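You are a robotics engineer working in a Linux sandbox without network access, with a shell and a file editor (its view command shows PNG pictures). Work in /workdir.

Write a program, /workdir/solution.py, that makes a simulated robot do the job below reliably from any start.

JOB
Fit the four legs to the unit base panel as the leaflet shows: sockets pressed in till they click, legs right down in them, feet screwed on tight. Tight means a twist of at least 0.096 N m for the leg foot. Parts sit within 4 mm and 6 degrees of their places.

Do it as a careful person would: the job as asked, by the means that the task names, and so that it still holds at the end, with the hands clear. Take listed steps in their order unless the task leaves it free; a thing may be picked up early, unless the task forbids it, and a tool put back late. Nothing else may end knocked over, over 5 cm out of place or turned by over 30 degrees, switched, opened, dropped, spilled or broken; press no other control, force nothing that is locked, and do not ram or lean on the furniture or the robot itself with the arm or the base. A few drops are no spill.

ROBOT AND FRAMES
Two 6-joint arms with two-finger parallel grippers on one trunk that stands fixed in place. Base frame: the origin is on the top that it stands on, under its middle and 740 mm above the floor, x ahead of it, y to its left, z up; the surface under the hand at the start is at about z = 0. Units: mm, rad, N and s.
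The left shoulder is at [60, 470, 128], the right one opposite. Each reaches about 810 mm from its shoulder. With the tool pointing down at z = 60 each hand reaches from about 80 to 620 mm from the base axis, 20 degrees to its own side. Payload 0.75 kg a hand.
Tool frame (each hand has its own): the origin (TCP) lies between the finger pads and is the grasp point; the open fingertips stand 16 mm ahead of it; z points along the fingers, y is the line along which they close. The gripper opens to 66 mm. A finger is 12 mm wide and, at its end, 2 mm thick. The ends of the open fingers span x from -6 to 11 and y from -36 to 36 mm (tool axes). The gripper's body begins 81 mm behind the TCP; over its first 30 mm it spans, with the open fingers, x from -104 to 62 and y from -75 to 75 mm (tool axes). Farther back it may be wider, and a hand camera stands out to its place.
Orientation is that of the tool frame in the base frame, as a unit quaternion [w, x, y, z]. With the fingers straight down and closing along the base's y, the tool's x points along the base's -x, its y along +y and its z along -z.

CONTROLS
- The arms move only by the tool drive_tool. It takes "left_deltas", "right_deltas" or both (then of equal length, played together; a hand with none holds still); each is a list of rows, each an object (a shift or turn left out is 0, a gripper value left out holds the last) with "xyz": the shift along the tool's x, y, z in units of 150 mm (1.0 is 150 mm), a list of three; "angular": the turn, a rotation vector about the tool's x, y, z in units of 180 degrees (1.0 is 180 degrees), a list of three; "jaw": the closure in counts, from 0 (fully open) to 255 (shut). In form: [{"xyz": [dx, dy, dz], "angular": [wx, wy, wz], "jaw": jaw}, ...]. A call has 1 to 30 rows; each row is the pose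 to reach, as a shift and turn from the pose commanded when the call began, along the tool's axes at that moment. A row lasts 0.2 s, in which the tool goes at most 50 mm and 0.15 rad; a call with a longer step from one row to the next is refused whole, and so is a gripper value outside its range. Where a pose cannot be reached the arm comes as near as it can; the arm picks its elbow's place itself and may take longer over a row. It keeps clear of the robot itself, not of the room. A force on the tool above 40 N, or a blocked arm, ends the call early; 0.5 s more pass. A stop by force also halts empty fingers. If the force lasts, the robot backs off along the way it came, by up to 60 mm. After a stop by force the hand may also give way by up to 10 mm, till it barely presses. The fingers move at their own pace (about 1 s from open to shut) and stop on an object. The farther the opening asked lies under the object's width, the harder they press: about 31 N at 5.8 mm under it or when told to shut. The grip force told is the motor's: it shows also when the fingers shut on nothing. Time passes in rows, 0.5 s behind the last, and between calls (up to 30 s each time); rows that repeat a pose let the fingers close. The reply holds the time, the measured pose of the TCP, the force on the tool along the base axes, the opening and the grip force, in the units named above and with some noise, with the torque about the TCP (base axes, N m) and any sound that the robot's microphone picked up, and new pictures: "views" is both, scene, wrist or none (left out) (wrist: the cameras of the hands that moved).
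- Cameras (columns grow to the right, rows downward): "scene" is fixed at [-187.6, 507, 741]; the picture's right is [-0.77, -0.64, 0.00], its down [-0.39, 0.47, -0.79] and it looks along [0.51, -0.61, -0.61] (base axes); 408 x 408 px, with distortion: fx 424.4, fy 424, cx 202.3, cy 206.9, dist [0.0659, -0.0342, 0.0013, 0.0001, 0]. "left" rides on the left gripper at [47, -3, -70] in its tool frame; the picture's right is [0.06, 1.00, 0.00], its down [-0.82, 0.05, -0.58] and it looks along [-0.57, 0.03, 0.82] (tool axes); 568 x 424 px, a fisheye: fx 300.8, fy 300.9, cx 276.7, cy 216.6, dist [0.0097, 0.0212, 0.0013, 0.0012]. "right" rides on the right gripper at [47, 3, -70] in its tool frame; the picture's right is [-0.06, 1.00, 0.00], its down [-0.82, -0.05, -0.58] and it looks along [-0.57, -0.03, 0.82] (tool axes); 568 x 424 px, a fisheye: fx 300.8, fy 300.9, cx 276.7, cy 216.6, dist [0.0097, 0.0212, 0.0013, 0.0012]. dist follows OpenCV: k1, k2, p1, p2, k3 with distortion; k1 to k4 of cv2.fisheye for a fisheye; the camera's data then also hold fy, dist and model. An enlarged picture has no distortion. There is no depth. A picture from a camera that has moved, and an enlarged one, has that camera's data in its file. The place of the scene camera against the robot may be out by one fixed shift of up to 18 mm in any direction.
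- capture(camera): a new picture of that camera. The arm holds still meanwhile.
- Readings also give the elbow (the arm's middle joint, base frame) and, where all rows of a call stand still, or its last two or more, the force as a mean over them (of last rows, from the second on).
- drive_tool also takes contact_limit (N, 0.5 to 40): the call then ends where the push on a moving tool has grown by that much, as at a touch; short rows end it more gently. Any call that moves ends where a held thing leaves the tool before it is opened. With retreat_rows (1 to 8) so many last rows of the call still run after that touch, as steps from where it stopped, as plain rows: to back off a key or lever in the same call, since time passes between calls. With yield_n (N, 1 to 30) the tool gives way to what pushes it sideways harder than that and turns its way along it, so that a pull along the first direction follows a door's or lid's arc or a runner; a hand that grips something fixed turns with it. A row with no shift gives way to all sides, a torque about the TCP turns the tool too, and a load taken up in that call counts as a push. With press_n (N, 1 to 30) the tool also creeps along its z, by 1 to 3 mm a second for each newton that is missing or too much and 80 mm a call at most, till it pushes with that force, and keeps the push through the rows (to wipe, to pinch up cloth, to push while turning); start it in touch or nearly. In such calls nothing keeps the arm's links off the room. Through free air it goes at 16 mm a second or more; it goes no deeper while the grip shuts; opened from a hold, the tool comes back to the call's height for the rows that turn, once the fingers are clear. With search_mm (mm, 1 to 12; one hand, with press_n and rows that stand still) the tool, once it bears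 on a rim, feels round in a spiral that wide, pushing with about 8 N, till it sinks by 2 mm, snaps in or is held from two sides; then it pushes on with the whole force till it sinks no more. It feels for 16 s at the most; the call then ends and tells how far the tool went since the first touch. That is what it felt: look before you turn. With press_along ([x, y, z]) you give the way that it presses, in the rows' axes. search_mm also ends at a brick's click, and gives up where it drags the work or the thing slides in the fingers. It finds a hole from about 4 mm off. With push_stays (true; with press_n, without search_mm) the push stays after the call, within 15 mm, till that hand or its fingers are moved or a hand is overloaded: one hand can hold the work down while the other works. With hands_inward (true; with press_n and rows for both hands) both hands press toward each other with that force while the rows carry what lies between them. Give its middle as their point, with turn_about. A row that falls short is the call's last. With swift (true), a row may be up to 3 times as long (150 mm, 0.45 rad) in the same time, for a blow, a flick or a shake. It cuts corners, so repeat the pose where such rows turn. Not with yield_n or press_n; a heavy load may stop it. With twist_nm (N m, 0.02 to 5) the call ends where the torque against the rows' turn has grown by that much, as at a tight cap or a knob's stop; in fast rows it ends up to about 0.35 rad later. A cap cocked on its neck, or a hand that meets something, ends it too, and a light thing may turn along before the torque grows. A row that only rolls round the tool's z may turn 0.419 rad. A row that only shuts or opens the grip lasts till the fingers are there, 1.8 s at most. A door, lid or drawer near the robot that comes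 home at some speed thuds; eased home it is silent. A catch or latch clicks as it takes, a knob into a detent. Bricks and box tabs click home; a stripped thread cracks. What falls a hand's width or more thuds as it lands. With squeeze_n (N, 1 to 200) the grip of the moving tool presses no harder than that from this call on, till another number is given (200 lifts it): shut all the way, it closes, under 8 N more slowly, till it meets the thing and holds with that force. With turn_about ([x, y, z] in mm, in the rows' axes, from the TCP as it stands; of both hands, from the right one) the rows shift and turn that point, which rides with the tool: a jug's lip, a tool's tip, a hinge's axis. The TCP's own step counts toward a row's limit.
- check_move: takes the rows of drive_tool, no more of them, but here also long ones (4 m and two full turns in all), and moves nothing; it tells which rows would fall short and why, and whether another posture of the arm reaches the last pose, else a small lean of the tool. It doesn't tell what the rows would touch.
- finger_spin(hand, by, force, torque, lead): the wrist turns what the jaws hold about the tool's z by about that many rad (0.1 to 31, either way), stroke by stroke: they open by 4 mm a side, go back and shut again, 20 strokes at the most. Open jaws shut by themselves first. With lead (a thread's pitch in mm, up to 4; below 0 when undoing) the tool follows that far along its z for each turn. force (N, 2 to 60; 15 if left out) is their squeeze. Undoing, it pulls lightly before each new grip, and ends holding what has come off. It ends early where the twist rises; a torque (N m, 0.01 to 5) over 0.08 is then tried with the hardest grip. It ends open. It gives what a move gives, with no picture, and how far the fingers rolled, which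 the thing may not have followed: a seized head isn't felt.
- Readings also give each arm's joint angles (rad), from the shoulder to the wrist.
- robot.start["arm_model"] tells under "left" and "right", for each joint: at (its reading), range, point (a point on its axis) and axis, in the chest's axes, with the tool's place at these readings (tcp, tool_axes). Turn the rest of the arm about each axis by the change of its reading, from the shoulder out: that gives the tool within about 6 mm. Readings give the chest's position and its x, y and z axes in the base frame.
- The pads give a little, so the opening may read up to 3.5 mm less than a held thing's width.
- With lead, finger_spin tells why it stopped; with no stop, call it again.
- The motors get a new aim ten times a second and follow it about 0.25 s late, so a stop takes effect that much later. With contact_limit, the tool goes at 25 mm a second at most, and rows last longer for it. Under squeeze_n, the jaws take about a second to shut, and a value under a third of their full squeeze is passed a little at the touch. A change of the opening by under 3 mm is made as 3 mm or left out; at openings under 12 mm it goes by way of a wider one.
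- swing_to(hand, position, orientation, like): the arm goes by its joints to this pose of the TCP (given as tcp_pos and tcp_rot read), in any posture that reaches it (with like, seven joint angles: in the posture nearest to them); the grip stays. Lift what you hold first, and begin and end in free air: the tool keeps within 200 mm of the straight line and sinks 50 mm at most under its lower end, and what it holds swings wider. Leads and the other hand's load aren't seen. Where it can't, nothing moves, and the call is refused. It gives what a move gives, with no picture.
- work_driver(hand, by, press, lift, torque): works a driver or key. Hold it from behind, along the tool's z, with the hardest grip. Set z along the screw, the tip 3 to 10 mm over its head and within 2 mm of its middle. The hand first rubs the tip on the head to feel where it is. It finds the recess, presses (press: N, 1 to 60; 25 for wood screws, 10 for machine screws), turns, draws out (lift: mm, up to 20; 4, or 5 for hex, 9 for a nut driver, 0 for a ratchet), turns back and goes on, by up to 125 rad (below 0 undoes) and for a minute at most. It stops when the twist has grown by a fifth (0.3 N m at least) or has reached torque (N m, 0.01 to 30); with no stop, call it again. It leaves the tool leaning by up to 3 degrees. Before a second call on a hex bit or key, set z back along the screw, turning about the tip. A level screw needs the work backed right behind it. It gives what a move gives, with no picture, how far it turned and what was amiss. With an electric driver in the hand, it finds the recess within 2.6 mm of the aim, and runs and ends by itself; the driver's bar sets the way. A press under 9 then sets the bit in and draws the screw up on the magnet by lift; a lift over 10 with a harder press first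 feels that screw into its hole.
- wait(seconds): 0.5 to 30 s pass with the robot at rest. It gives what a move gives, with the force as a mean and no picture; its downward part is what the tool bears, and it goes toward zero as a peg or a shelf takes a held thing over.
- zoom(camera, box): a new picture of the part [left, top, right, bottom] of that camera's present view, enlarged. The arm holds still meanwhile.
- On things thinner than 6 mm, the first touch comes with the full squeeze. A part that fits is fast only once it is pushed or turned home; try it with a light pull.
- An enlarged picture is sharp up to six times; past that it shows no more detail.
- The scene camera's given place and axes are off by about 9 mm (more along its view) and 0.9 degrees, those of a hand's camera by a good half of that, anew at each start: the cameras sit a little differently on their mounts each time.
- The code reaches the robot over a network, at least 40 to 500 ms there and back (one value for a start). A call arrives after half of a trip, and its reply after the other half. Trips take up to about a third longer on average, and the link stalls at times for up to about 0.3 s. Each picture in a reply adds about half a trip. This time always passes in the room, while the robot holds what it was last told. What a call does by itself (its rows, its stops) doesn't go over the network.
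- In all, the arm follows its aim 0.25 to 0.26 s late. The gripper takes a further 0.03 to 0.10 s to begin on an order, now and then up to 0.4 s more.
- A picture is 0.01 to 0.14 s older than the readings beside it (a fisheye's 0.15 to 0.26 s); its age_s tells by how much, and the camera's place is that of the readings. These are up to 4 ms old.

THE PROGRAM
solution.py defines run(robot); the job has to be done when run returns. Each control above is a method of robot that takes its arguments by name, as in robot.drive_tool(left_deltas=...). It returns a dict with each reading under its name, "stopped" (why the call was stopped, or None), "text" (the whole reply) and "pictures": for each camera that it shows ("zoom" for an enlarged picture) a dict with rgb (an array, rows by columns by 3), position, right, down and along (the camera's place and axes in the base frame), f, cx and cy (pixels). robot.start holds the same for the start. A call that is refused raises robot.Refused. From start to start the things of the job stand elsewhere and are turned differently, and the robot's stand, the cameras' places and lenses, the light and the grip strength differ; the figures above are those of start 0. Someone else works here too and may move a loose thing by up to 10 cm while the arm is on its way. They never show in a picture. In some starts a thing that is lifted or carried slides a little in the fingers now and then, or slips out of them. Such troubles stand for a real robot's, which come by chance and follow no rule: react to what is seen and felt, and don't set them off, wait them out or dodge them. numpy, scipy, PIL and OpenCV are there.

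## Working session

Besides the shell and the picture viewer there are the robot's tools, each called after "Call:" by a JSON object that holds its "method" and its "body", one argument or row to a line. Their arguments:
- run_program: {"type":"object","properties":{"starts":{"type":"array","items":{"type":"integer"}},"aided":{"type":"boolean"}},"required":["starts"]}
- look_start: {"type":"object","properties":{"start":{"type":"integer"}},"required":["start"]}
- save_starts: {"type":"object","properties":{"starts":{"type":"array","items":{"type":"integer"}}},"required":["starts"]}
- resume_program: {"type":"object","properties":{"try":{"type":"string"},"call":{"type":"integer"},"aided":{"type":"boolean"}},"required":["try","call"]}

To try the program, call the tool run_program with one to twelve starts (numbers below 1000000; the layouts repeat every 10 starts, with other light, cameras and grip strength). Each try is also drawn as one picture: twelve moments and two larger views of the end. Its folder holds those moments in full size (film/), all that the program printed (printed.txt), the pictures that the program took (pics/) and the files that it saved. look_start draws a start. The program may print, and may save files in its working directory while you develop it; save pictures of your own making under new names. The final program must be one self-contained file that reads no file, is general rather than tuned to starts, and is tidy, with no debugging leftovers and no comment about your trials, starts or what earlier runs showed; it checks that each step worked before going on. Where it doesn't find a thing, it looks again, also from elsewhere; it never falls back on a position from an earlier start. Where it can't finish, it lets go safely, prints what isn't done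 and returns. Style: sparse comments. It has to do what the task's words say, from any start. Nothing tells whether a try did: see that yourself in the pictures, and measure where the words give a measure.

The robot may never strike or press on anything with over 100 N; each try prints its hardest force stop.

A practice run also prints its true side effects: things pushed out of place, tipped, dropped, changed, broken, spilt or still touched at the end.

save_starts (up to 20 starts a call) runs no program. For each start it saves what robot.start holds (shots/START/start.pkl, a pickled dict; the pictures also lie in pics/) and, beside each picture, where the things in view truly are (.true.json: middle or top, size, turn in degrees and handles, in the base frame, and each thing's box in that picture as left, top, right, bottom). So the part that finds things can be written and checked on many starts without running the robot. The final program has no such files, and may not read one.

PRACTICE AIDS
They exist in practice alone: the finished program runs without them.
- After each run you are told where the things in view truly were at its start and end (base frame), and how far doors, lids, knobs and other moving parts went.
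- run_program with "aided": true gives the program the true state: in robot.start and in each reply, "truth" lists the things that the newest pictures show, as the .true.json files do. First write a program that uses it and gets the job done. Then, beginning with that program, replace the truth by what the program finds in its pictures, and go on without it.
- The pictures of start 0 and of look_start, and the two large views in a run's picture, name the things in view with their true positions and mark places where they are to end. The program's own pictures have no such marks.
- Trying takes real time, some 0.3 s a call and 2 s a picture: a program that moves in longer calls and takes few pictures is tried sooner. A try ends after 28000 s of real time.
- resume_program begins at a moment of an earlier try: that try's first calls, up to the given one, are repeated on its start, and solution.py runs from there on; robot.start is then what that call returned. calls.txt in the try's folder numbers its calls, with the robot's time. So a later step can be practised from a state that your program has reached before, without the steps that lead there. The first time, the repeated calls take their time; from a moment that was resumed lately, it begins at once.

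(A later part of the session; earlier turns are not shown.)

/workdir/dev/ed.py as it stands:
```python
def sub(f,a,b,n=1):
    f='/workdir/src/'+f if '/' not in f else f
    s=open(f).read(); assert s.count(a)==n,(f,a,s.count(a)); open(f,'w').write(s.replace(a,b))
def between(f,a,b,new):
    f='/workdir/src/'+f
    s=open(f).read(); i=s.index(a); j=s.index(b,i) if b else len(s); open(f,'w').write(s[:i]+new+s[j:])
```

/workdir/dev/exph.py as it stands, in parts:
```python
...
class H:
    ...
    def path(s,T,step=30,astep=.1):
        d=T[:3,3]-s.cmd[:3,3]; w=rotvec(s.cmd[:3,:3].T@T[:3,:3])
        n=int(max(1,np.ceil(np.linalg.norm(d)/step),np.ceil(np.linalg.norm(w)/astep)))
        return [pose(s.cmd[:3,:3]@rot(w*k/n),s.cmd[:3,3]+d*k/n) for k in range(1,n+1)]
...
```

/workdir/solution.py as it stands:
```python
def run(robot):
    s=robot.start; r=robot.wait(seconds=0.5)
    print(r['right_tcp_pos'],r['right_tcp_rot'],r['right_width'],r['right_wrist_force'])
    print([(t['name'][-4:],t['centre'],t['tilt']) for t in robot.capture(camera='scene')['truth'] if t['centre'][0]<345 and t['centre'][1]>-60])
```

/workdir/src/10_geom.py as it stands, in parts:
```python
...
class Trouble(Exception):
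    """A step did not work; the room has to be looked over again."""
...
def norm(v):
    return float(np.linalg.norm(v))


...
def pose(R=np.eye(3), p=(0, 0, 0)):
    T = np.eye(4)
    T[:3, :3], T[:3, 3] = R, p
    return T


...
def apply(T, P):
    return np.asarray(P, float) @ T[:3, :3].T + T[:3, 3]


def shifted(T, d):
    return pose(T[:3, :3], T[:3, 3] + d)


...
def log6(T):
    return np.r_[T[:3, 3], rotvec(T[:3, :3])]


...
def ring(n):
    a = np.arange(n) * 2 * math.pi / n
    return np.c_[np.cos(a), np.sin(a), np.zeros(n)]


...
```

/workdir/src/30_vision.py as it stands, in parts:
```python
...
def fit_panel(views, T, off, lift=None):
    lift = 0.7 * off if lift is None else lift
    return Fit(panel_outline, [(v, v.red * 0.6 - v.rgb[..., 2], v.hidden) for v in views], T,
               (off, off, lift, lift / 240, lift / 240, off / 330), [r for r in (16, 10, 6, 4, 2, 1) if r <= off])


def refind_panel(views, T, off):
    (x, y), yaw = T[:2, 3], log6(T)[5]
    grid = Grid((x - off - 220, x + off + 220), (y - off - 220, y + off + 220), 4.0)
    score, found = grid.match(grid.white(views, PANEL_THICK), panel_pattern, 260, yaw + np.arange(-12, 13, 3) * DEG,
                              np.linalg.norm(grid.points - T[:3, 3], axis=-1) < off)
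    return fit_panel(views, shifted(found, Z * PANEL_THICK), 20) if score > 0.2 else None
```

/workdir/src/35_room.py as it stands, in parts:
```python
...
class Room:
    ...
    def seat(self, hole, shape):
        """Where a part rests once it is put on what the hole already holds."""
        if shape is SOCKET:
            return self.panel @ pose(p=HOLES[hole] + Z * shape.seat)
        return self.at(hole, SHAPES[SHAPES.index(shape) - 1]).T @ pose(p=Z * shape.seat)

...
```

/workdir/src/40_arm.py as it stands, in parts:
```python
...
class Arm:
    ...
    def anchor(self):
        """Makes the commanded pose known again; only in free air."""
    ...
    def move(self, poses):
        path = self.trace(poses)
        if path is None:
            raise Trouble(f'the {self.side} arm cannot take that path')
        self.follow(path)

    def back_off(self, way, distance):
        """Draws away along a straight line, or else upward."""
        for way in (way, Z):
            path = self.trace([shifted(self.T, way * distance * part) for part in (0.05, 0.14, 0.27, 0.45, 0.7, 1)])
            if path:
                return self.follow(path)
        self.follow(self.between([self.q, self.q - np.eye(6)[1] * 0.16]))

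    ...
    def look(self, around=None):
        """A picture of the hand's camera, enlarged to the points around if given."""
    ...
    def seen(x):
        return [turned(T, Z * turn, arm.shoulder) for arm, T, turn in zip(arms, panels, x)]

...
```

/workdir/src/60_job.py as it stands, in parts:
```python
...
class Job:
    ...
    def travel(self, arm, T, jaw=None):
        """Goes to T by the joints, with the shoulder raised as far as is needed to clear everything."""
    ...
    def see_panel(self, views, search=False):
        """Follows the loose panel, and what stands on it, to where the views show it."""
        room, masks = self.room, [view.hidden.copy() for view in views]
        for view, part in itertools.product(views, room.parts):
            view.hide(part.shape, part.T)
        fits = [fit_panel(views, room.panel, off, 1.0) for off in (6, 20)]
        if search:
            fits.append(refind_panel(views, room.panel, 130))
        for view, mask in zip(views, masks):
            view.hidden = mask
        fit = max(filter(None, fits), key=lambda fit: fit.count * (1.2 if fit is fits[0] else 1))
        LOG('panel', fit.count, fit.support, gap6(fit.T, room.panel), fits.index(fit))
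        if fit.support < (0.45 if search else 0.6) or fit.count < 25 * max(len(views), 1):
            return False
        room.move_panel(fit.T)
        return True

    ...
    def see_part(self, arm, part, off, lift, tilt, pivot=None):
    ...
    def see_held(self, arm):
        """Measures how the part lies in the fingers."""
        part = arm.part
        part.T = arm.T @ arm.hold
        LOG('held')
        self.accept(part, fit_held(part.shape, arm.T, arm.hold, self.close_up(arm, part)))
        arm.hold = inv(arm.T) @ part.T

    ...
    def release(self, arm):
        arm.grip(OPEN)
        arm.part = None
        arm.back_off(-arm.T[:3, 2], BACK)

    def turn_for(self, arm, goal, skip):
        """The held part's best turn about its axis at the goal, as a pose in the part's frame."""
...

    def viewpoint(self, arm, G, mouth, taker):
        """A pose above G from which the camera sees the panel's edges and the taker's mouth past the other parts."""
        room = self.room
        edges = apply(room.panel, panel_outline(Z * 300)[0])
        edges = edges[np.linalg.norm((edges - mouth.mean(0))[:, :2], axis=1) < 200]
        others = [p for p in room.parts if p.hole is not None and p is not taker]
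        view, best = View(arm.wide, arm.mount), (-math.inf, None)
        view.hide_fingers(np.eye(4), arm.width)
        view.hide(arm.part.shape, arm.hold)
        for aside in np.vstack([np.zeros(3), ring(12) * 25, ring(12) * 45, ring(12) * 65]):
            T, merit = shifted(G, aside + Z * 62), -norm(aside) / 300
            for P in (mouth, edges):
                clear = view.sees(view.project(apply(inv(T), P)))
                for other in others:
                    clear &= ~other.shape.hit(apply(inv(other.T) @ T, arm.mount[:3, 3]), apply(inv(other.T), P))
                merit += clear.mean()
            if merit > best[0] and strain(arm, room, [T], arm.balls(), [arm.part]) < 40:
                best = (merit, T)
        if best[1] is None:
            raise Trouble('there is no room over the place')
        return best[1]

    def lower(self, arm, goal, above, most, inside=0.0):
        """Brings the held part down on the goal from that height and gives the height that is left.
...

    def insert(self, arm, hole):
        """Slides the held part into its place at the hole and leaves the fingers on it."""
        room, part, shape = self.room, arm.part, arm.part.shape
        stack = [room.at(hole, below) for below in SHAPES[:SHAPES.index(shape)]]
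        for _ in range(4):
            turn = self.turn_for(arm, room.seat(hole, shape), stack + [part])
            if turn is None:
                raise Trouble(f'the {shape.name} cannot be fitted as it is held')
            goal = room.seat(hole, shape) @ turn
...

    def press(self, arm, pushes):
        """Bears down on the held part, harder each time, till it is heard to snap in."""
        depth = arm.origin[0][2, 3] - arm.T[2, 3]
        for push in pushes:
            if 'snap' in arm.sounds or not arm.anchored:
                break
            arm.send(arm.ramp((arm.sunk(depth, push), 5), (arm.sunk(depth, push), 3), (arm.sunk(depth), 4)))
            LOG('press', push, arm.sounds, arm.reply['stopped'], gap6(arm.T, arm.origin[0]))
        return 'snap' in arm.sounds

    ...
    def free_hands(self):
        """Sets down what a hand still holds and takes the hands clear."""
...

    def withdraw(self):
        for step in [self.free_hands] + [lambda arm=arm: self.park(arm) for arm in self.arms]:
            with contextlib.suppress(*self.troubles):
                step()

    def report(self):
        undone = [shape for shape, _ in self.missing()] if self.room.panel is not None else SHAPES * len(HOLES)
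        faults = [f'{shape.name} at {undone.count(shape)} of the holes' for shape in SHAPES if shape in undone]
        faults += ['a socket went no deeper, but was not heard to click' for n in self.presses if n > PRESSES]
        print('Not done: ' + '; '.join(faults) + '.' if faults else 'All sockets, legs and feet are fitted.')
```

```bash
cd /workdir && cat src/35_room* src/37_find* src/50_plan*; cat dev/dbg.py dev/build.sh dev/final.py
```

```text
# ---------------------------------------------------------------- the room

LEAFLET_HALF, LEAFLET_DEPTH, LEAFLET_HEIGHT = 210.0, 195.0, 265.0
# The hand as balls (x, y, z, radius) in the tool frame; for the fingers y is counted from the pad.
FINGER_BALLS = np.array([(x, y, z, r) for y, z, r in ((1, 14, 2), (2, 7, 3), (3, 0, 4), (4, -10, 5), (6, -22, 7))
                         for x in (-1, 7)] + [(4, 13, -37, 15), (4, 23, -56, 24)])
BODY_BALLS = np.array([(x, y, z, 20) for x in np.linspace(-84, 42, 5) for y in np.linspace(-55, 55, 4)
                       for z in (-101, -128)] + [(47, 0, -80, 22), (0, 0, -160, 55), (0, 0, -205, 55)])


def hand_balls(opening):
    fingers = FINGER_BALLS + (0, opening / 2, 0, 0)
    return np.vstack([fingers, fingers * (1, -1, 1, 1), BODY_BALLS])


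def box_distance(P, low, high):
    out = np.maximum(low - P, P - high)
    return np.linalg.norm(np.maximum(out, 0), axis=-1) + np.minimum(out.max(-1), 0)


class Part:
    def __init__(self, shape, T):
        self.shape, self.T, self.hole = shape, T, None

    @property
    def middle(self):
        return apply(self.T, self.shape.middle)


class Room:
    def __init__(self, shoulders):
        self.shoulders = shoulders
        self.panel, self.leaflet, self.parts, self.vacated = None, None, [], []
        self.unknown = True

    def at(self, hole, shape):
        return next((p for p in self.parts if p.hole == hole and p.shape is shape), None)

    def seat(self, hole, shape):
        """Where a part rests once it is put on what the hole already holds."""
        if shape is SOCKET:
            return self.panel @ pose(p=HOLES[hole] + Z * shape.seat)
        return self.at(hole, SHAPES[SHAPES.index(shape) - 1]).T @ pose(p=Z * shape.seat)

    def on_panel(self, part):
        return box_distance(apply(inv(self.panel), part.middle), -PANEL_HALF, PANEL_HALF + Z * 200) < 0

    def move_panel(self, T):
        for part in self.parts:
            if self.on_panel(part):
                part.T = T @ inv(self.panel) @ part.T
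        self.panel = T

    def fixed(self, P):
        """Distance to the table, the panel, the leaflet and the robot's feet."""
        d = [P[..., 2] - 150 * self.unknown, np.hypot(P[..., 0] - 20, P[..., 1]) - 60]
        for shoulder in self.shoulders:
            d.append(np.maximum(np.linalg.norm((P - shoulder)[..., :2], axis=-1) - 115, P[..., 2] - 130))
        if self.panel is not None:
            d.append(box_distance(apply(inv(self.panel), P), -PANEL_HALF - Z * 100, PANEL_HALF))
        if self.leaflet is not None:
            Q = apply(inv(self.leaflet), P)
            box = box_distance(Q, (0, -LEAFLET_HALF, -99), (LEAFLET_DEPTH, LEAFLET_HALF, LEAFLET_HEIGHT))
            d.append(np.maximum(box, Q @ unit([-1, 0, 0.72])))
        return np.min(d, 0)

    def distance(self, P, skip=()):
        d = [self.fixed(P)]
        low, high = P.reshape(-1, 3).min(0) - 130, P.reshape(-1, 3).max(0) + 130
        for part in self.parts:
            if part not in skip and np.all((part.middle > low) & (part.middle < high)):
                d.append(part.shape.distance(apply(inv(part.T), P)))
        return np.min(d, 0)

    def gap_to_parts(self, spot, skip):
        gaps = [p.shape.distance(apply(inv(p.T), spot + Z * 20)) for p in self.parts if p not in skip]
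        return min(gaps, default=math.inf)

    def clearance(self, poses, balls, skip=()):
        """For each tool pose, the least gap between the balls and anything else."""
        poses = np.array(poses)
        P = balls[:, :3] @ poses[:, :3, :3].transpose(0, 2, 1) + poses[:, None, :3, 3]
        return (self.distance(P, skip) - balls[:, 3]).min(1)


# ---------------------------------------------------------------- finding things

# Ways a part can rest: shape, lean in degrees, and whether that is a usual way.
STANCES = [(SOCKET, 0, True), (SOCKET, 14, False), (SOCKET, 29, True), (SOCKET, 103, False), (SOCKET, 180, False),
           (LEG, 0, True), (LEG, 90, False), (FOOT, 0, True), (FOOT, 77.5, False), (FOOT, 180, False)]


def leaflet_pattern(x, y):
    outside = np.maximum(-x, abs(y) - LEAFLET_HALF)
    corner = abs(y) > LEAFLET_HALF - 20
    return np.where(x < 28, np.where(outside < 0, 1.0, -1.0 * (outside < 16)), 0) * (1 + 3 * corner)


def search_leaflet(views, panel):
    grid = Grid((200, 900), (-700, 700), 4.0)
    beside = box_distance(apply(inv(panel), grid.points) * (1, 1, 0), -PANEL_HALF - Z, PANEL_HALF + Z) > 10
    score, T = grid.match(grid.white(views, 0) * beside, leaflet_pattern, 240, np.arange(-30, 31, 2) * DEG, beside)
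    return T if score > 0.3 else None


def contrast(shape, T, views, shifts=np.zeros((1, 3))):
    """How well the outline parts dark from light, -1 to 1, for each view and shift; and how much of it is in sight."""
    total, weight = np.zeros((2, len(views), len(shifts)))
    for k, view in enumerate(views):
        eye, middle = view.T[:3, 3], apply(T, shape.middle)
        P, N = shape.outline(apply(inv(T), eye))
        moved = (view.project(middle + shifts) - view.project(middle))[:, None]
        margin = 1 + norm(middle - eye) / 220
        inner, outer = (view.project(apply(T, P[::3] + side * margin * N[::3])) + moved for side in (-1, 1))
        seen = view.sees(inner) & view.sees(outer)
        rise = np.clip((sample(view.red, outer) / (sample(view.red, inner) + 5) - 1.1) / 0.4, 0, 1)
        total[k], weight[k] = np.mean((sample(view.dark, inner) * (1 + rise) - 1) * seen, 1), seen.mean(1)
    return total, weight


def best_shift(shape, T, views, shifts):
    total, weight = contrast(shape, T, views, shifts)
    score = total.sum(0) / (weight.sum(0) + 0.1)
    return score.max(), shifted(T, shifts[score.argmax()])


def best_views(views, p, n=5):
    around = p + np.vstack([ring(8) * 25, ring(8) * 25 + Z * 30])
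    merit = [view.sees(view.project(around)).mean() ** 2 / norm(view.T[:3, 3] - p) for view in views]
    return [views[i] for i in np.argsort(merit)[::-1][:n] if merit[i] > 0.4 / 600]


def fit_part(shape, T, views, off, lift, tilt, pivot=None, pinched=False):
    """Fits a part that is up to off across and lift along its axis from T, and leans by tilt about the pivot.

    A pinched part can neither shift along its y nor lean that way.
    """
    pivot = shape.middle if pivot is None else pivot

    def outline(eye):
        P, N = shape.outline(eye + pivot)
        return P - pivot, N

    slack = [off, 1.0 if pinched else off, lift, 0.01 if pinched else tilt, tilt, 0.001]
    fit = Fit(outline, [(v, v.red, v.hidden) for v in views], T @ pose(p=pivot), slack,
              [r for r in (12, 8, 5, 3, 1.5, 0.8) if r <= max(off, 5)])
    fit.T = fit.T @ pose(p=-pivot)
    return fit


def likeness(shape, T, views):
    """How well the part's contrast and edges match the views, up to 1; each view may be a little off."""
    total = weight = 0
    for view in views:
        fit = fit_part(shape, T, [view], 2, 1, 0.01)
        dark, seen = contrast(shape, fit.T, [view])
        total, weight = total + (dark.sum() + fit.support * seen.sum()) / 2, weight + seen.sum()
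    return total / max(weight + 0.1, 0.8 * min(len(views), 2))


def centred(hold):
    """The nearest hold that the two pads allow."""
    pivot = inv(hold)[:3, 3] * Z
    return frame(hold[:3, 2] * (1, 0, 1), Y, apply(hold, pivot) * (1, 0, 1)) @ pose(p=-pivot)


def fit_held(shape, tool, hold, view):
    """Fits a part in the fingers; it counts as having slid or leaned only where that fits clearly better."""
    pivot, hold, fits = inv(hold)[:3, 3] * Z, centred(hold), []
    for x, z in itertools.product((0, -8, 8), repeat=2):
        for lean, tilt in ((0, 0.004), (0, 0.15), (-0.25, 0.15), (0.25, 0.15)):
            fit = fit_part(shape, tool @ pose(rot(Y * lean), (x, 0, z)) @ hold, [view], 5, 5, tilt, pivot, True)
            slid = norm(apply(fit.T, pivot) - apply(tool @ hold, pivot))
            leans = angle(fit.T[:3, 2], (tool @ hold)[:3, 2])
            fits.append((fit.merit - 0.7 * slid - 40 * leans - 4 * (tilt > 0.1), fit))
    return max(fits, key=lambda f: f[0])[1]


def threading(T, view):
    """How strongly the upper end of a leg at T shows the rings of a thread."""
    eye = apply(inv(T), view.T[:3, 3])
    facing = np.array([level(math.atan2(eye[1], eye[0]) + a) for a in np.linspace(-0.7, 0.7, 15)])
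    p = view.project(apply(T, 16.5 * facing + np.arange(71, 91, 0.5)[:, None, None] * Z))
    lines = view.sees(p).all(0)
    if lines.sum() < 4:
        return 0.0
    shade = np.log(sample(view.red, p)[:, lines].mean(1) + 5)
    return float(np.std(shade[4:-4] - np.convolve(shade, np.full(9, 1 / 9), 'valid')))


def refit(shape, T, views, lift):
    """The part's pose near T, and its likeness there."""
    views = best_views(views, apply(T, shape.middle))
    if not views:
        return T, -1
    _, T = best_shift(shape, T, views, Grid((-6, 7), (-6, 7), 2.0).points.reshape(-1, 3))
    T = fit_part(shape, T, views, 5, lift, 0.02).T
    return T, likeness(shape, T, views)


def still_there(part, views):
    part.T, score = refit(part.shape, part.T, views, 2)
    return score > 0.55


def search_stack(views, hole):
    """The parts that stand on one another at a hole's pose, lowest first."""
    seats = [shifted(hole, Z * z) for z in np.cumsum([shape.seat for shape in SHAPES])]

    def find(n, depths):
        T, score = max((refit(SHAPES[n], shifted(seats[n], -Z * z), views, 5) for z in depths), key=lambda r: r[1])
        if DEBUG: print('%d:%.0f(%.0f)' % (n, score * 100, T[2, 3] - seats[n][2, 3]), end=' ')
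        near = norm((T - seats[n])[:2, 3]) < 6 + 3 * n and T[2, 3] < seats[n][2, 3] + 5
        return [Part(shape, seat) for shape, seat in zip(SHAPES, seats[:n] + [T])] if near and score > 0.18 else []

    socket = find(0, [0])
    if not socket:
        return []
    for view in views:
        view.hide(SOCKET, socket[0].T)
    return find(2, [0, 4, 8, THREAD_LENGTH]) or find(1, [0]) or socket


def identify(spot, views, shapes, room):
    """The part that best explains a dark spot: (merit, likeness, part)."""
    views, tried, found = best_views(views, spot + Z * 20), [], [(0, 0, None)]
    beside = box_distance(apply(inv(room.panel), spot) * (1, 1, 0), -PANEL_HALF - 999 * Z, PANEL_HALF + 999 * Z)
    for shape, lean, usual in STANCES:
        if shape not in shapes or not views:
            continue
        # The sockets' stand is as thick as the panel and has holes for their pegs.
        heights = [PANEL_THICK] * int(beside < 25 or shape is SOCKET) + [0] * int(beside > -25)
        heights += [PANEL_THICK + SOCKET.low] * int(shape is SOCKET and not lean)
        leaning, long = 0 < lean < 180, shape is LEG and lean > 0
        shifts = Grid((-20 - 20 * long, 21 + 20 * long), (-20, 21), 4.0 if leaning else 2.5).points.reshape(-1, 3)
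        yaws = np.arange(0, 180, 10) if long else np.arange(0, 360, 24 if leaning else 360)
        guesses = [best_shift(shape, shape.resting(spot + Z * z, yaw, lean * DEG), views[:3], shifts @ rot(Z * yaw).T)
                   for yaw in yaws * DEG for z in heights]
        tried += [(score, T, shape, usual, leaning) for score, T in sorted(guesses, key=lambda g: -g[0])[:2]]
    for _, T, shape, usual, leaning in sorted(tried, key=lambda t: -t[0])[:7]:
        T = fit_part(shape, T, views, 5, 4, 0.15 if leaning else 0.01).T
        score = likeness(shape, T, views)
        found.append((score + 0.1 * usual, score, Part(shape, T)))
    return max(found, key=lambda f: f[0])


def search_parts(views, room, least):
    """Adds the parts that the room still lacks, trying the places where all views show something dark."""
    grid = Grid((0, 860), (-800, 800), 4.0)
    allowed = (room.fixed(grid.points + Z * 30) > 10) & (np.linalg.norm(grid.points, axis=-1) > 110)
    layers = [[(v, v.project(grid.points + Z * z), np.linalg.norm(grid.points - v.T[:3, 3], axis=-1) < 600)
               for v in views] for z in (22, 40)]
    new = list(room.parts)
    for attempt in range(60):
        shapes = [shape for shape in SHAPES if sum(p.shape is shape for p in room.parts) < len(HOLES)]
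        if not shapes:
            return True
        if new or not attempt:
            for view, part in itertools.product(views, new):
                view.hide(part.shape, part.T)
            filled, new = 0, []
            for layer in layers:
                seen = np.array([view.sees(p) & near for view, p, near in layer])
                dark = np.array([sample(view.dark, p) for view, p, near in layer])
                filled = np.maximum(filled, cv2.blur(np.float32((dark * seen).sum(0) / (seen.sum(0) + 0.5)), (6, 6)))
            # Darkness much wider than a part is the floor beyond the table.
            filled *= 1 - cv2.dilate(cv2.erode(np.uint8(filled > 0.45), np.ones((23, 23))), np.ones((37, 37)))
        i = np.unravel_index((filled * allowed).argmax(), filled.shape)
        if filled[i] < 0.5:
            break
        spot = grid.points[i]
        merit, score, part = identify(spot, views, shapes, room)
        if score > 0.2 and norm((part.middle - spot)[:2]) > 10:
            again = identify(part.middle * (1, 1, 0), views, shapes, room)
            merit, score, part = max((merit, score, part), again, key=lambda f: f[0])
        allowed &= np.linalg.norm(grid.points - spot, axis=-1) > 24
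        if DEBUG: print(spot[:2], filled[i].round(2), round(score, 2), part and (part.shape.name, round(angle(part.T[:3, 2], Z) / DEG), part.middle.round()))
        if score > least:
            room.parts.append(part)
            new.append(part)
    return len(room.parts) == 3 * len(HOLES)


# ---------------------------------------------------------------- planning

TILTS = np.array([0, 15, 30, 37, 45, 60, 90, 120, 135, -15, -30, -45, -60, -90, -120, -135]) * DEG
BACK = 75.0


def backed(T, by=BACK):
    return shifted(T, -T[:3, 2] * by)


def strain(arm, room, poses, balls, skip):
    """Cost of working at the first pose and passing the others; infinite if that cannot be done."""
    path = []
    for T in poses:
        path.append(arm.allowed(arm.rough(T), 0.1) if T[2, 2] < -0.4 and arm.stretch(T) < 0.98 else None)
        if path[-1] is None or abs(path[-1] - path[0]).max() > 1 or abs(path[-1][5]) > 2.8:
            return math.inf
    gap, q = room.clearance(poses, balls, skip).min(), path[0]
    if gap < 0.5:
        return math.inf
    excess = np.maximum([(arm.stretch(poses[0]) - 0.85) / 0.04, (0.7 - q[4]) / 0.3, (22 - gap) / 6], 0)
    return float(excess @ excess + (q[3] / 0.5) ** 2 + (q[5] / 1.8) ** 2)


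class Place:
    """A pose in which a part can rest, with the ways in which each hand can hold it there."""

    def __init__(self, room, shape, T, skip):
        self.room, self.shape, self.T, self.skip, self.known = room, shape, T, skip, {}

    def grasps(self, arm):
        if arm not in self.known:
            best = self.known[arm] = {}
            for tilt, turn in itertools.product(TILTS, np.arange(0, 360, 10) * DEG):
                G = self.T @ self.shape.grasp(turn, tilt)
                poses = [G, backed(G, 35), backed(G), shifted(G, Z * 85)]
                cost = strain(arm, self.room, poses, hand_balls(OPEN), self.skip)
                cost += (angle(G[:3, 2], -Z) / 0.7) ** 2 + (tilt < 0) * 1.5
                if cost < best.get(tilt, (math.inf,))[0]:
                    best[tilt] = (cost, turn)
        return self.known[arm]


def best_carry(arms, start, end):
    """Cheapest way to take a part from one place to another in one grip: (cost, arm, grasp)."""
    ways = [(cost + end.grasps(arm)[tilt][0], arm, start.shape.grasp(turn, tilt))
            for arm in arms for tilt, (cost, turn) in start.grasps(arm).items() if tilt in end.grasps(arm)]
    return min(ways, key=lambda way: way[0], default=(math.inf, None, None))


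def resting_places(room, part, lean):
    """Free places on the panel, and on the table where parts have stood, to put a part down."""
    spots = [apply(room.panel, (x, y, 0)) for x in (-60, 0, 60) for y in (-70, 0, 70)] + room.vacated
    for spot in spots:
        if room.fixed(spot + Z * 45) > 35 and room.gap_to_parts(spot, [part]) > (75 if lean else 55):
            for yaw in np.arange(0, 360, 45 if lean else 360) * DEG:
                yield Place(room, part.shape, part.shape.resting(spot, yaw, lean * DEG), [part])


def cheapest_carry(arms, room, parts, seat):
    """Goes by way of a stop, upright or else lying, only where the direct carries are strained."""
    loose = [(part, Place(room, part.shape, part.T, [part])) for part in parts]
    ways = [(*best_carry(arms, start, seat), part, None) for part, start in loose]
    for lean, strained in ((0, 12), (LYING[seat.shape], 30)):
        if min([way[0] for way in ways], default=0) < strained:
            break
        for part, start in loose:
            for stop in resting_places(room, part, lean):
                cost, arm, grasp = best_carry(arms, start, stop)
                if cost < math.inf:
                    onward = best_carry(arms, stop, seat)[0]
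                    if lean and room.on_panel(Part(part.shape, stop.T)) and not room.on_panel(part):
                        onward = min(onward, 200)
                    ways.append((cost + onward + 5, arm, grasp, part, stop.T))
    return min(ways, key=lambda way: way[0], default=(math.inf,) * 5)


def plan_carry(arms, room, shape, hole):
    """Next carry toward filling the hole: (part, arm, grasp, pose to put it down at or None for the hole)."""
    loose = [p for p in room.parts if p.shape is shape and p.hole is None]
    goal, stack = room.seat(hole, shape), [p for p in room.parts if p.hole == hole]
    in_the_way = sorted((p for p in loose if room.on_panel(p)), key=lambda p: norm(p.middle - goal[:3, 3]))
    for parts in [[p] for p in in_the_way] + [loose]:
        seat = Place(room, shape, goal, stack + [p for p in parts if p in in_the_way])
        cost, arm, grasp, part, stop = cheapest_carry(arms, room, parts, seat)
        if cost < math.inf:
            return part, arm, grasp, stop
    raise Trouble(f'no {shape.name} can be taken to its place')


def binding(arm, room, foot):
    """The side to which the arm bears on a foot so that the leg binds in its socket, and the lean that this gives."""
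    side = np.cross(Z, level(arm.heading(foot.middle)))
    side *= np.sign(side @ (room.panel[:3, 3] - foot.middle))
    return side, turned(np.eye(4), np.cross(Z, side) * LEG_PLAY, foot.T[:3, 3] - Z * (FOOT.seat - THREAD_LENGTH))


def plan_stroke(arms, room, foot):
    """The longest clockwise stroke about a foot: (arm, lean of the hand, first turn, last turn)."""
    skip, step, ways = [p for p in room.parts if p.hole == foot.hole], 5 * DEG, []
    for arm, tilt in itertools.product(arms, np.array([0, 20, 30, 37, 44]) * DEG):
        middle, lean = arm.heading(foot.middle) - log6(foot.T)[5], binding(arm, room, foot)[1]

        def free(turn):
            G = foot.T @ FOOT.grasp(turn, tilt)
            return strain(arm, room, [G, backed(G), lean @ G], hand_balls(OPEN), skip) < 15 and arm.rough(G)[4] > 0.52

        if free(middle):
            ends = [next((k for k in range(19) if not free(middle + side * (k + 1) * step)), 19) * step
                    for side in (1, -1)]
            ways.append((sum(ends) - 0.8 * tilt, arm, tilt, middle + ends[0], middle - ends[1]))
    if not ways:
        raise Trouble('no hand can turn the foot')
    return max(ways, key=lambda way: way[0])[1:]

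import pickle, time, traceback, base64, zlib
np.set_printoptions(suppress=True, linewidth=220, precision=1)
DEBUG=False; RESUME=None; MAIN=None
_log=open('log.txt','w'); _S={'n':0,'t':0}; _snaps={}
def _f(x):
    if isinstance(x,np.ndarray) and x.shape==(6,): return str(x*[1,1,1,57.3,57.3,57.3])
    if isinstance(x,(float,np.floating)): return '%.2f'%x
    return str(x)
def LOG(*a): _log.write('%d %.0fs '%(_S['n'],_S['t'])+' '.join(_f(x) for x in a)+'\n'); _log.flush()
def notes(r):
    return ' | '.join(l for l in r['text'].split('\n') if not l.startswith(('t:','left_','right_','chest','left joints','right joints','stops so far')))
class Rec:
    def __init__(self, robot):
        self._r = robot; self.start = robot.start; self.Refused = robot.Refused; self.log = []; self.truth = {}
    def __getattr__(self, name):
        def call(**kw):
            r = getattr(self._r, name)(**kw); _S['n']+=1; _S['t']=r.get('t',_S['t'])
            self.log.append((name, kw, {k:v for k,v in r.items() if k!='pictures'}))
            if r.get('stopped') or r.get('heard') or 'out of reach' in r['text']: LOG('   !',name,notes(r)[:130])
            return r
        return call
def TRUTH(job,arm,tag,part=None):
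    rb=job.robot
    if not rb.start.get('truth'): return
    p=(part or arm.part); c=p.middle if part else apply(arm.T@arm.hold,p.shape.middle)
    t=rb.capture(camera='scene')['truth']
    near=sorted([x for x in t if norm((np.array(x['centre'])-c)[:2])<30 or 'panel' in x['name']],key=lambda x:-x['centre'][2])
    y={x['name'].split()[-1]:x['yaw'] for x in near}
    LOG('   truth',tag,' '.join('%s %s y%d t%d;'%(x['name'].split()[-1],[int(v) for v in x['centre']],x['yaw'],x['tilt']) for x in near),
        'DIFF %d'%((y['foot']-y['leg'])%360) if 'foot' in y and 'leg' in y else '')
def CHECK(job):
    LOG('STOCK',len(job.room.parts),'panel',log6(job.room.panel)[[0,1,5]]*[1,1,57.3],'leaflet',job.room.leaflet is not None,
        ' '.join('%s%d%s'%(p.shape.name[0],p.hole,'+' if (p.shape,p.hole) in job.fast else '-') if p.hole is not None else '%s(%d,%d,%d|%d)'%(p.shape.name[0],*p.middle,angle(p.T[:3,2],Z)/DEG) for p in job.room.parts))
    SNAP(job)
def SNAP(job):
    arms=[{k:v for k,v in a.__dict__.items() if k not in('robot','reply','part')} for a in job.arms]
    for d in arms: d['wide']=dict(d['wide'],rgb=None); d['part']=None
    r=job.room
    _snaps[_S['n']]=pickle.loads(pickle.dumps(dict(arms=arms,panel=r.panel,leaflet=r.leaflet,vacated=r.vacated,
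        parts=[(p.shape.name,p.T,p.hole,(p.shape,p.hole) in job.fast,0) for p in r.parts])))
def restore(robot):
    n,st=pickle.loads(zlib.decompress(base64.b64decode(RESUME))); _S['n']=n
    job=Job.__new__(Job); job.robot=robot; job.arms=[]; job.fast=set(); job.target=None; job.presses=[0]*4; job.random=np.random.default_rng(1); job.troubles=(Trouble,robot.Refused,np.linalg.LinAlgError)
    for d in st['arms']:
        a=Arm.__new__(Arm); a.__dict__.update(d); a.robot=robot; a.wide['rgb']=np.full((424,568,3),100,np.uint8); job.arms.append(a)
    job.room=r=Room([a.shoulder for a in job.arms]); r.panel,r.leaflet,r.vacated,r.unknown=st['panel'],st['leaflet'],st['vacated'],False
    for name,T,hole,done,clicked in st['parts']:
        p=Part(next(s for s in SHAPES if s.name==name),T); p.hole=hole; r.parts.append(p)
        if done: job.fast.add((p.shape,hole))
    rep=robot.wait(seconds=0.5)
    for a in job.arms: a.take(rep)
    return job
_run=run
def run(robot):
    global Job,PATIENCE
    PATIENCE=4
    robot=Rec(robot); job=restore(robot) if RESUME else Job(robot); n0=_S['n']-len(robot.log)
    try:
        if MAIN: MAIN(job)
        else:
            if RESUME:
                job.calibrate=lambda: None; first=[1]; sv=job.survey
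                job.survey=lambda v=None: first.pop() if first else sv(v)
            Job=lambda r: job; _run(robot)
    except Exception: LOG(traceback.format_exc()); print(traceback.format_exc()[-200:])
    finally:
        SNAP(job); pickle.dump(robot.log,open('log.pkl','wb')); pickle.dump(_snaps,open('states.pkl','wb')); open('n0.txt','w').write(str(n0))
#!/bin/bash
# usage: build.sh [extra files]
cd /workdir; cat src/[0-8]*.py > solution.py; for f in "$@"; do cat dev/$f >> solution.py; done; python3 -m py_compile solution.py
import ast,glob
src=''.join(open(f).read() for f in sorted(glob.glob('/workdir/src/[0-8]*.py')))
def dbg(n):
    if isinstance(n,ast.Expr) and isinstance(n.value,ast.Call) and getattr(n.value.func,'id','') in('LOG','TRUTH','SNAP','CHECK'): return True
    return isinstance(n,ast.If) and (getattr(n.test,'id','')=='DEBUG' or all(map(dbg,n.body)))
drop={k for n in ast.walk(ast.parse(src)) if isinstance(n,ast.stmt) and dbg(n) for k in range(n.lineno,n.end_lineno+1)}
out=''.join(l for k,l in enumerate(src.splitlines(True),1) if k not in drop)
compile(out,'s','exec'); open('/workdir/solution.py','w').write(out)
import re,collections
t=ast.parse(out); names=collections.Counter(re.findall(r'[A-Za-z_]\w*',out))
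defs={n.name for n in ast.walk(t) if isinstance(n,(ast.FunctionDef,ast.ClassDef))}|{n.id for n in ast.walk(t) if isinstance(n,ast.Name)}|{n.attr for n in ast.walk(t) if isinstance(n,ast.Attribute) and isinstance(n.ctx,ast.Store)}
print('once:',[d for d in defs if names[d]==1 and d not in dir(__builtins__)])
for f in ast.walk(t):
    if isinstance(f,ast.FunctionDef):
        st={n.id for n in ast.walk(f) if isinstance(n,ast.Name) and isinstance(n.ctx,ast.Store)}|{a.arg for a in f.args.args}
        ld={n.id for n in ast.walk(f) if isinstance(n,ast.Name) and isinstance(n.ctx,ast.Load)}
        if st-ld-{'_','self'}: print(f.name,st-ld-{'_','self'})
print(len(out.splitlines()),'lines; longest',max(map(len,out.splitlines())))
```

```bash
cd /workdir && cat > /tmp/p.py <<'EOF'
import sys; sys.path.insert(0,'dev')
from ed import *
f='src/60_job.py'
sub(f,"""        fits = [fit_panel(views, room.panel, off, 1.0) for off in (6, 20)]
""","""        flat = pose(rot(Z * log6(room.panel)[5]), (*room.panel[:2, 3], PANEL_THICK))
        fits = [fit_panel(views, flat, off, 1.0) for off in (6, 20)]
""")
sub(f,"fits.append(refind_panel(views, room.panel, 130))","fits.append(refind_panel(views, flat, 130))")
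sub(f,'''    def viewpoint(self, arm, G, mouth, taker):
        """A pose above G from which the camera sees the panel's edges and the taker's mouth past the other parts."""
''','''    def viewpoint(self, arm, G, mouth, taker, tried):
        """A new pose above G from which the camera sees the panel's edges and the taker's mouth clear of the rest."""
''')
sub(f,"""            T, merit = shifted(G, aside + Z * 62), -norm(aside) / 300
""","""            T = shifted(G, aside + Z * 62)
            merit = -norm(aside) / 300 - sum(norm((T - old)[:3, 3]) < 30 for old in tried)
""")
between(f,"    def insert(self, arm, hole):","    def press(self, arm, pushes):",'''    def see_place(self, arm, hole, stack):
        """Measures the hole, or the topmost part on it; tells whether that was seen."""
        known = self.see_panel([arm.look()])
        for below in stack:
            below.T = self.room.seat(hole, below.shape)
        if not stack:
            return known
        try:
            self.see_part(arm, stack[-1], 1.5 if known else 5, 0.5, 0.03 if stack[1:] else 0.004, np.zeros(3))
        except Trouble:
            return False
        return True

    def insert(self, arm, hole):
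        """Slides the held part into its place at the hole and leaves the fingers on it."""
        room, part, shape = self.room, arm.part, arm.part.shape
        stack, tried = [room.at(hole, below) for below in SHAPES[:SHAPES.index(shape)]], []
        # A leg that is well inside its socket sinks home once it is let go.
        # A foot that may have caught the thread is never lifted, as the leg would come out with it.
        inside, enough = {SOCKET: (0, 3.5), LEG: (LEG.entry - 8,) * 2, FOOT: (2.5, FOOT.entry + 4)}[shape]
        for _ in range(4):
            turn = self.turn_for(arm, room.seat(hole, shape), stack + [part])
            if turn is None:
                raise Trouble(f'the {shape.name} cannot be fitted as it is held')
            goal = room.seat(hole, shape) @ turn
            mouth = apply(goal, ring(12) * (10, 26, 14)[len(stack)] + Z * (shape.low + shape.entry))
            entry = shifted(goal, Z * shape.entry) @ inv(arm.hold)
            tried.append(self.viewpoint(arm, entry, mouth, stack[-1] if stack else None, tried))
            self.travel(arm, tried[-1])
            self.see_held(arm)
            if not self.see_place(arm, hole, stack):
                continue
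            goal = room.seat(hole, shape) @ turn
            height = self.lower(arm, goal, shape.entry + 4, 9, inside)
            if arm.width < 15:
                raise Trouble(f'the {shape.name} slipped out')
            if height > enough and 'snap' not in arm.sounds:
                self.see_held(arm)
                height = part.T[2, 3] - goal[2, 3]
            if height < enough or 'snap' in arm.sounds:
                part.T, part.hole = room.seat(hole, shape), hole
                return
            arm.back_off(Z, 60)
        raise Trouble(f'the {shape.name} does not go in, or its place is not seen')

''')
between(f,"    def withdraw(self):","    def report(self):",'''    def abandon(self, arm):
        """Lowers what the hand still holds till it rests on something, and lets go."""
        if arm.part:
            arm.anchor()
            for _ in range(50):
                before = arm.T[2, 3]
                arm.move([shifted(arm.T, -Z * 8)])
                if before - arm.T[2, 3] < 3:
                    break
            self.release(arm)

    def withdraw(self):
        with contextlib.suppress(*self.troubles):
            self.free_hands()
        for step, arm in itertools.product((self.abandon, self.park), self.arms):
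            with contextlib.suppress(*self.troubles):
                step(arm)

''')
EOF
cat dev/ed.py; python3 /tmp/p.py && python3 dev/final.py && grep -n "def press" -B8 src/60_job.py | head -30; cat dev/dg.py; ls; ls runs 2>/dev/null | tail -5
```

```text
def sub(f,a,b,n=1):
    f='/workdir/src/'+f if '/' not in f else f
    s=open(f).read(); assert s.count(a)==n,(f,a,s.count(a)); open(f,'w').write(s.replace(a,b))
def between(f,a,b,new):
    f='/workdir/src/'+f
    s=open(f).read(); i=s.index(a); j=s.index(b,i) if b else len(s); open(f,'w').write(s[:i]+new+s[j:])
import sys,glob,re
for d in sorted(sum([glob.glob('/workdir/runs/%s*'%a) for a in sys.argv[1:]],[])):
    L=open(d+'/log.txt').read().split('\n'); print('==',d.split('/')[-1],L[-2].split()[:2])
    feet=[]; weak=[]; eng=None; carries=0; slides=[]; prev=''
    for l in L:
        w=l.split()
        if len(w)<3 or not w[0].isdigit(): continue
        k=w[2]
        if k=='----': carries+=1; prev='carry'
        if k=='short': weak.append('short %s@%s'%(w[4],w[3]))
        if k=='truth' and w[3] in('placed','over') and 'DIFF' in l: eng=int(w[-1])
        if k=='strokes': feet.append(dict(h=w[3]+w[4][0],t=int(float(w[5])),s=int(float(w[6])),n=0,k=0,eng=eng,e=None,mz=''))
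        if k=='stroke':
            f=feet[-1]; f['n']+=1
            if '-10.]' not in l: f['k']+=1; f['mz']=re.search(r'(True|False) (\S+) q6 (\S+)',l).group(0).replace('True','T').replace('False','F').replace(' q6 ','/')
        if k=='truth' and w[3]=='stroke' and 'DIFF' in l and feet[-1]['eng'] is not None: feet[-1]['e']=(int(w[-1])-feet[-1]['eng']+180)%360-180
        if k=='see':
            g=[float(x) for x in re.findall(r'-?\d+\.\d*',l.split('[')[1])]
            if float(w[5])<0.75: weak.append('%s:%s %s/%s'%(w[0],w[3],w[4],w[5]))
            if max(map(abs,g[:3]))>6 or max(map(abs,g[3:5]))>5: slides.append('%s:%s%s %.0fmm %.0fdeg'%(w[0],'held ' if prev=='held' else '',w[3],sum(x*x for x in g[:3])**.5,sum(x*x for x in g[3:5])**.5))
        if k=='####' or (k=='!' and 'snap' not in l and 'torque grew' not in l): print('  ',w[0],' '.join(w[2:]).replace('drive_tool ','').replace('stopped in ','')[:105])
        prev=k
    print('   carries',carries,'|',' | '.join('%(h)s t%(t)d s%(s)d n%(n)d k%(k)d short=%(e)s %(mz)s'%f for f in feet[:6]))
    if weak: print('   weak',', '.join(weak[:8]))
    if slides: print('   moved',', '.join(slides[:8]))
__pycache__
dev
pics
runs
shots
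solution.py
src
start0
v
033_start58
034_start56
034_start58
035_start58
036_start58Traceback (most recent call last):
  File "/tmp/p.py", line 18, in <module>
    between(f,"    def insert(self, arm, hole):","    def press(self, arm, pushes):",'''    def see_place(self, arm, hole, stack):
    ~~~~~~~^^^^^^^^^^^^^^^^^^^^^^^^^^^^^^^^^^^^^^^^^^^^^^^^^^^^^^^^^^^^^^^^^^^^^^^^^^^^^^^^^^^^^^^^^^^^^^^^^^^^^^^^^^^^^^^^^^^^^^^
            """Measures the hole, or the topmost part on it; tells whether that was seen."""
            ^^^^^^^^^^^^^^^^^^^^^^^^^^^^^^^^^^^^^^^^^^^^^^^^^^^^^^^^^^^^^^^^^^^^^^^^^^^^^^^^
    ...<42 lines>...
    
    
    ''')
    ^^^^
  File "/workdir/dev/ed.py", line 6, in between
    s=open(f).read(); i=s.index(a); j=s.index(b,i) if b else len(s); open(f,'w').write(s[:i]+new+s[j:])
      ~~~~^^^
FileNotFoundError: [Errno 2] No such file or directory: '/workdir/src/src/60_job.py'
```

```bash
cd /workdir && python3 - <<'EOF'
s=open('/tmp/p.py').read()
head="import sys; sys.path.insert(0,'dev')\nfrom ed import *\nf='60_job.py'\n"
open('/tmp/p2.py','w').write(head+s[s.index('between(f,"    def insert'):])
EOF
python3 /tmp/p2.py && python3 dev/final.py && diff dev/final_v1.txt solution.py | head -150; dev/build.sh dbg.py
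```

```text
once: []
1627 lines; longest 120
1271c1271,1272
<         fits = [fit_panel(views, room.panel, off, 1.0) for off in (6, 20)]
---
>         flat = pose(rot(Z * log6(room.panel)[5]), (*room.panel[:2, 3], PANEL_THICK))
>         fits = [fit_panel(views, flat, off, 1.0) for off in (6, 20)]
1273c1274
<             fits.append(refind_panel(views, room.panel, 130))
---
>             fits.append(refind_panel(views, flat, 130))
1353,1354c1354,1355
<     def viewpoint(self, arm, G, mouth, taker):
<         """A pose above G from which the camera sees the panel's edges and the taker's mouth past the other parts."""
---
>     def viewpoint(self, arm, G, mouth, taker, tried):
>         """A new pose above G from which the camera sees the panel's edges and the taker's mouth clear of the rest."""
1363c1364,1365
<             T, merit = shifted(G, aside + Z * 62), -norm(aside) / 300
---
>             T = shifted(G, aside + Z * 62)
>             merit = -norm(aside) / 300 - sum(norm((T - old)[:3, 3]) < 30 for old in tried)
1406a1409,1421
>     def see_place(self, arm, hole, stack):
>         """Measures the hole, or the topmost part on it; tells whether that was seen."""
>         known = self.see_panel([arm.look()])
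>         for below in stack:
>             below.T = self.room.seat(hole, below.shape)
>         if not stack:
>             return known
>         try:
>             self.see_part(arm, stack[-1], 1.5 if known else 5, 0.5, 0.03 if stack[1:] else 0.004, np.zeros(3))
>         except Trouble:
>             return False
>         return True
> 
1410c1425,1428
<         stack = [room.at(hole, below) for below in SHAPES[:SHAPES.index(shape)]]
---
>         stack, tried = [room.at(hole, below) for below in SHAPES[:SHAPES.index(shape)]], []
>         # A leg that is well inside its socket sinks home once it is let go.
>         # A foot that may have caught the thread is never lifted, as the leg would come out with it.
>         inside, enough = {SOCKET: (0, 3.5), LEG: (LEG.entry - 8,) * 2, FOOT: (2.5, FOOT.entry + 4)}[shape]
1416c1434
<             mouth = apply(goal, ring(12) * (10, 26, 18)[len(stack)] + Z * (shape.low + shape.entry))
---
>             mouth = apply(goal, ring(12) * (10, 26, 14)[len(stack)] + Z * (shape.low + shape.entry))
1418c1436,1437
<             self.travel(arm, self.viewpoint(arm, entry, mouth, stack[-1] if stack else None))
---
>             tried.append(self.viewpoint(arm, entry, mouth, stack[-1] if stack else None, tried))
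>             self.travel(arm, tried[-1])
1420,1426c1439,1440
<             known = self.see_panel([arm.look()])
<             for below in stack:
<                 below.T = room.seat(hole, below.shape)
<             if stack:
<                 self.see_part(arm, stack[-1], 1.5 if known else 5, 0.5, 0.03 if shape is FOOT else 0.004, np.zeros(3))
<             elif not known:
<                 raise Trouble('the panel is not where it was')
---
>             if not self.see_place(arm, hole, stack):
>                 continue
1428,1429d1441
<             # A leg that is well inside its socket sinks home once it is let go.
<             inside = {SOCKET: 0, LEG: shape.entry - 8, FOOT: 2.5}[shape]
1433c1445
<             if height > 3 and 'snap' not in arm.sounds:
---
>             if height > enough and 'snap' not in arm.sounds:
1436c1448
<             if height < max(3.5, inside) or 'snap' in arm.sounds:
---
>             if height < enough or 'snap' in arm.sounds:
1440c1452
<         raise Trouble(f'the {shape.name} does not go in')
---
>         raise Trouble(f'the {shape.name} does not go in, or its place is not seen')
1582a1595,1605
>     def abandon(self, arm):
>         """Lowers what the hand still holds till it rests on something, and lets go."""
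>         if arm.part:
>             arm.anchor()
>             for _ in range(50):
>                 before = arm.T[2, 3]
>                 arm.move([shifted(arm.T, -Z * 8)])
>                 if before - arm.T[2, 3] < 3:
>                     break
>             self.release(arm)
> 
1584c1607,1609
<         for step in [self.free_hands] + [lambda arm=arm: self.park(arm) for arm in self.arms]:
---
>         with contextlib.suppress(*self.troubles):
>             self.free_hands()
>         for step, arm in itertools.product((self.abandon, self.park), self.arms):
1586c1611
<                 step()
---
>                 step(arm)
```

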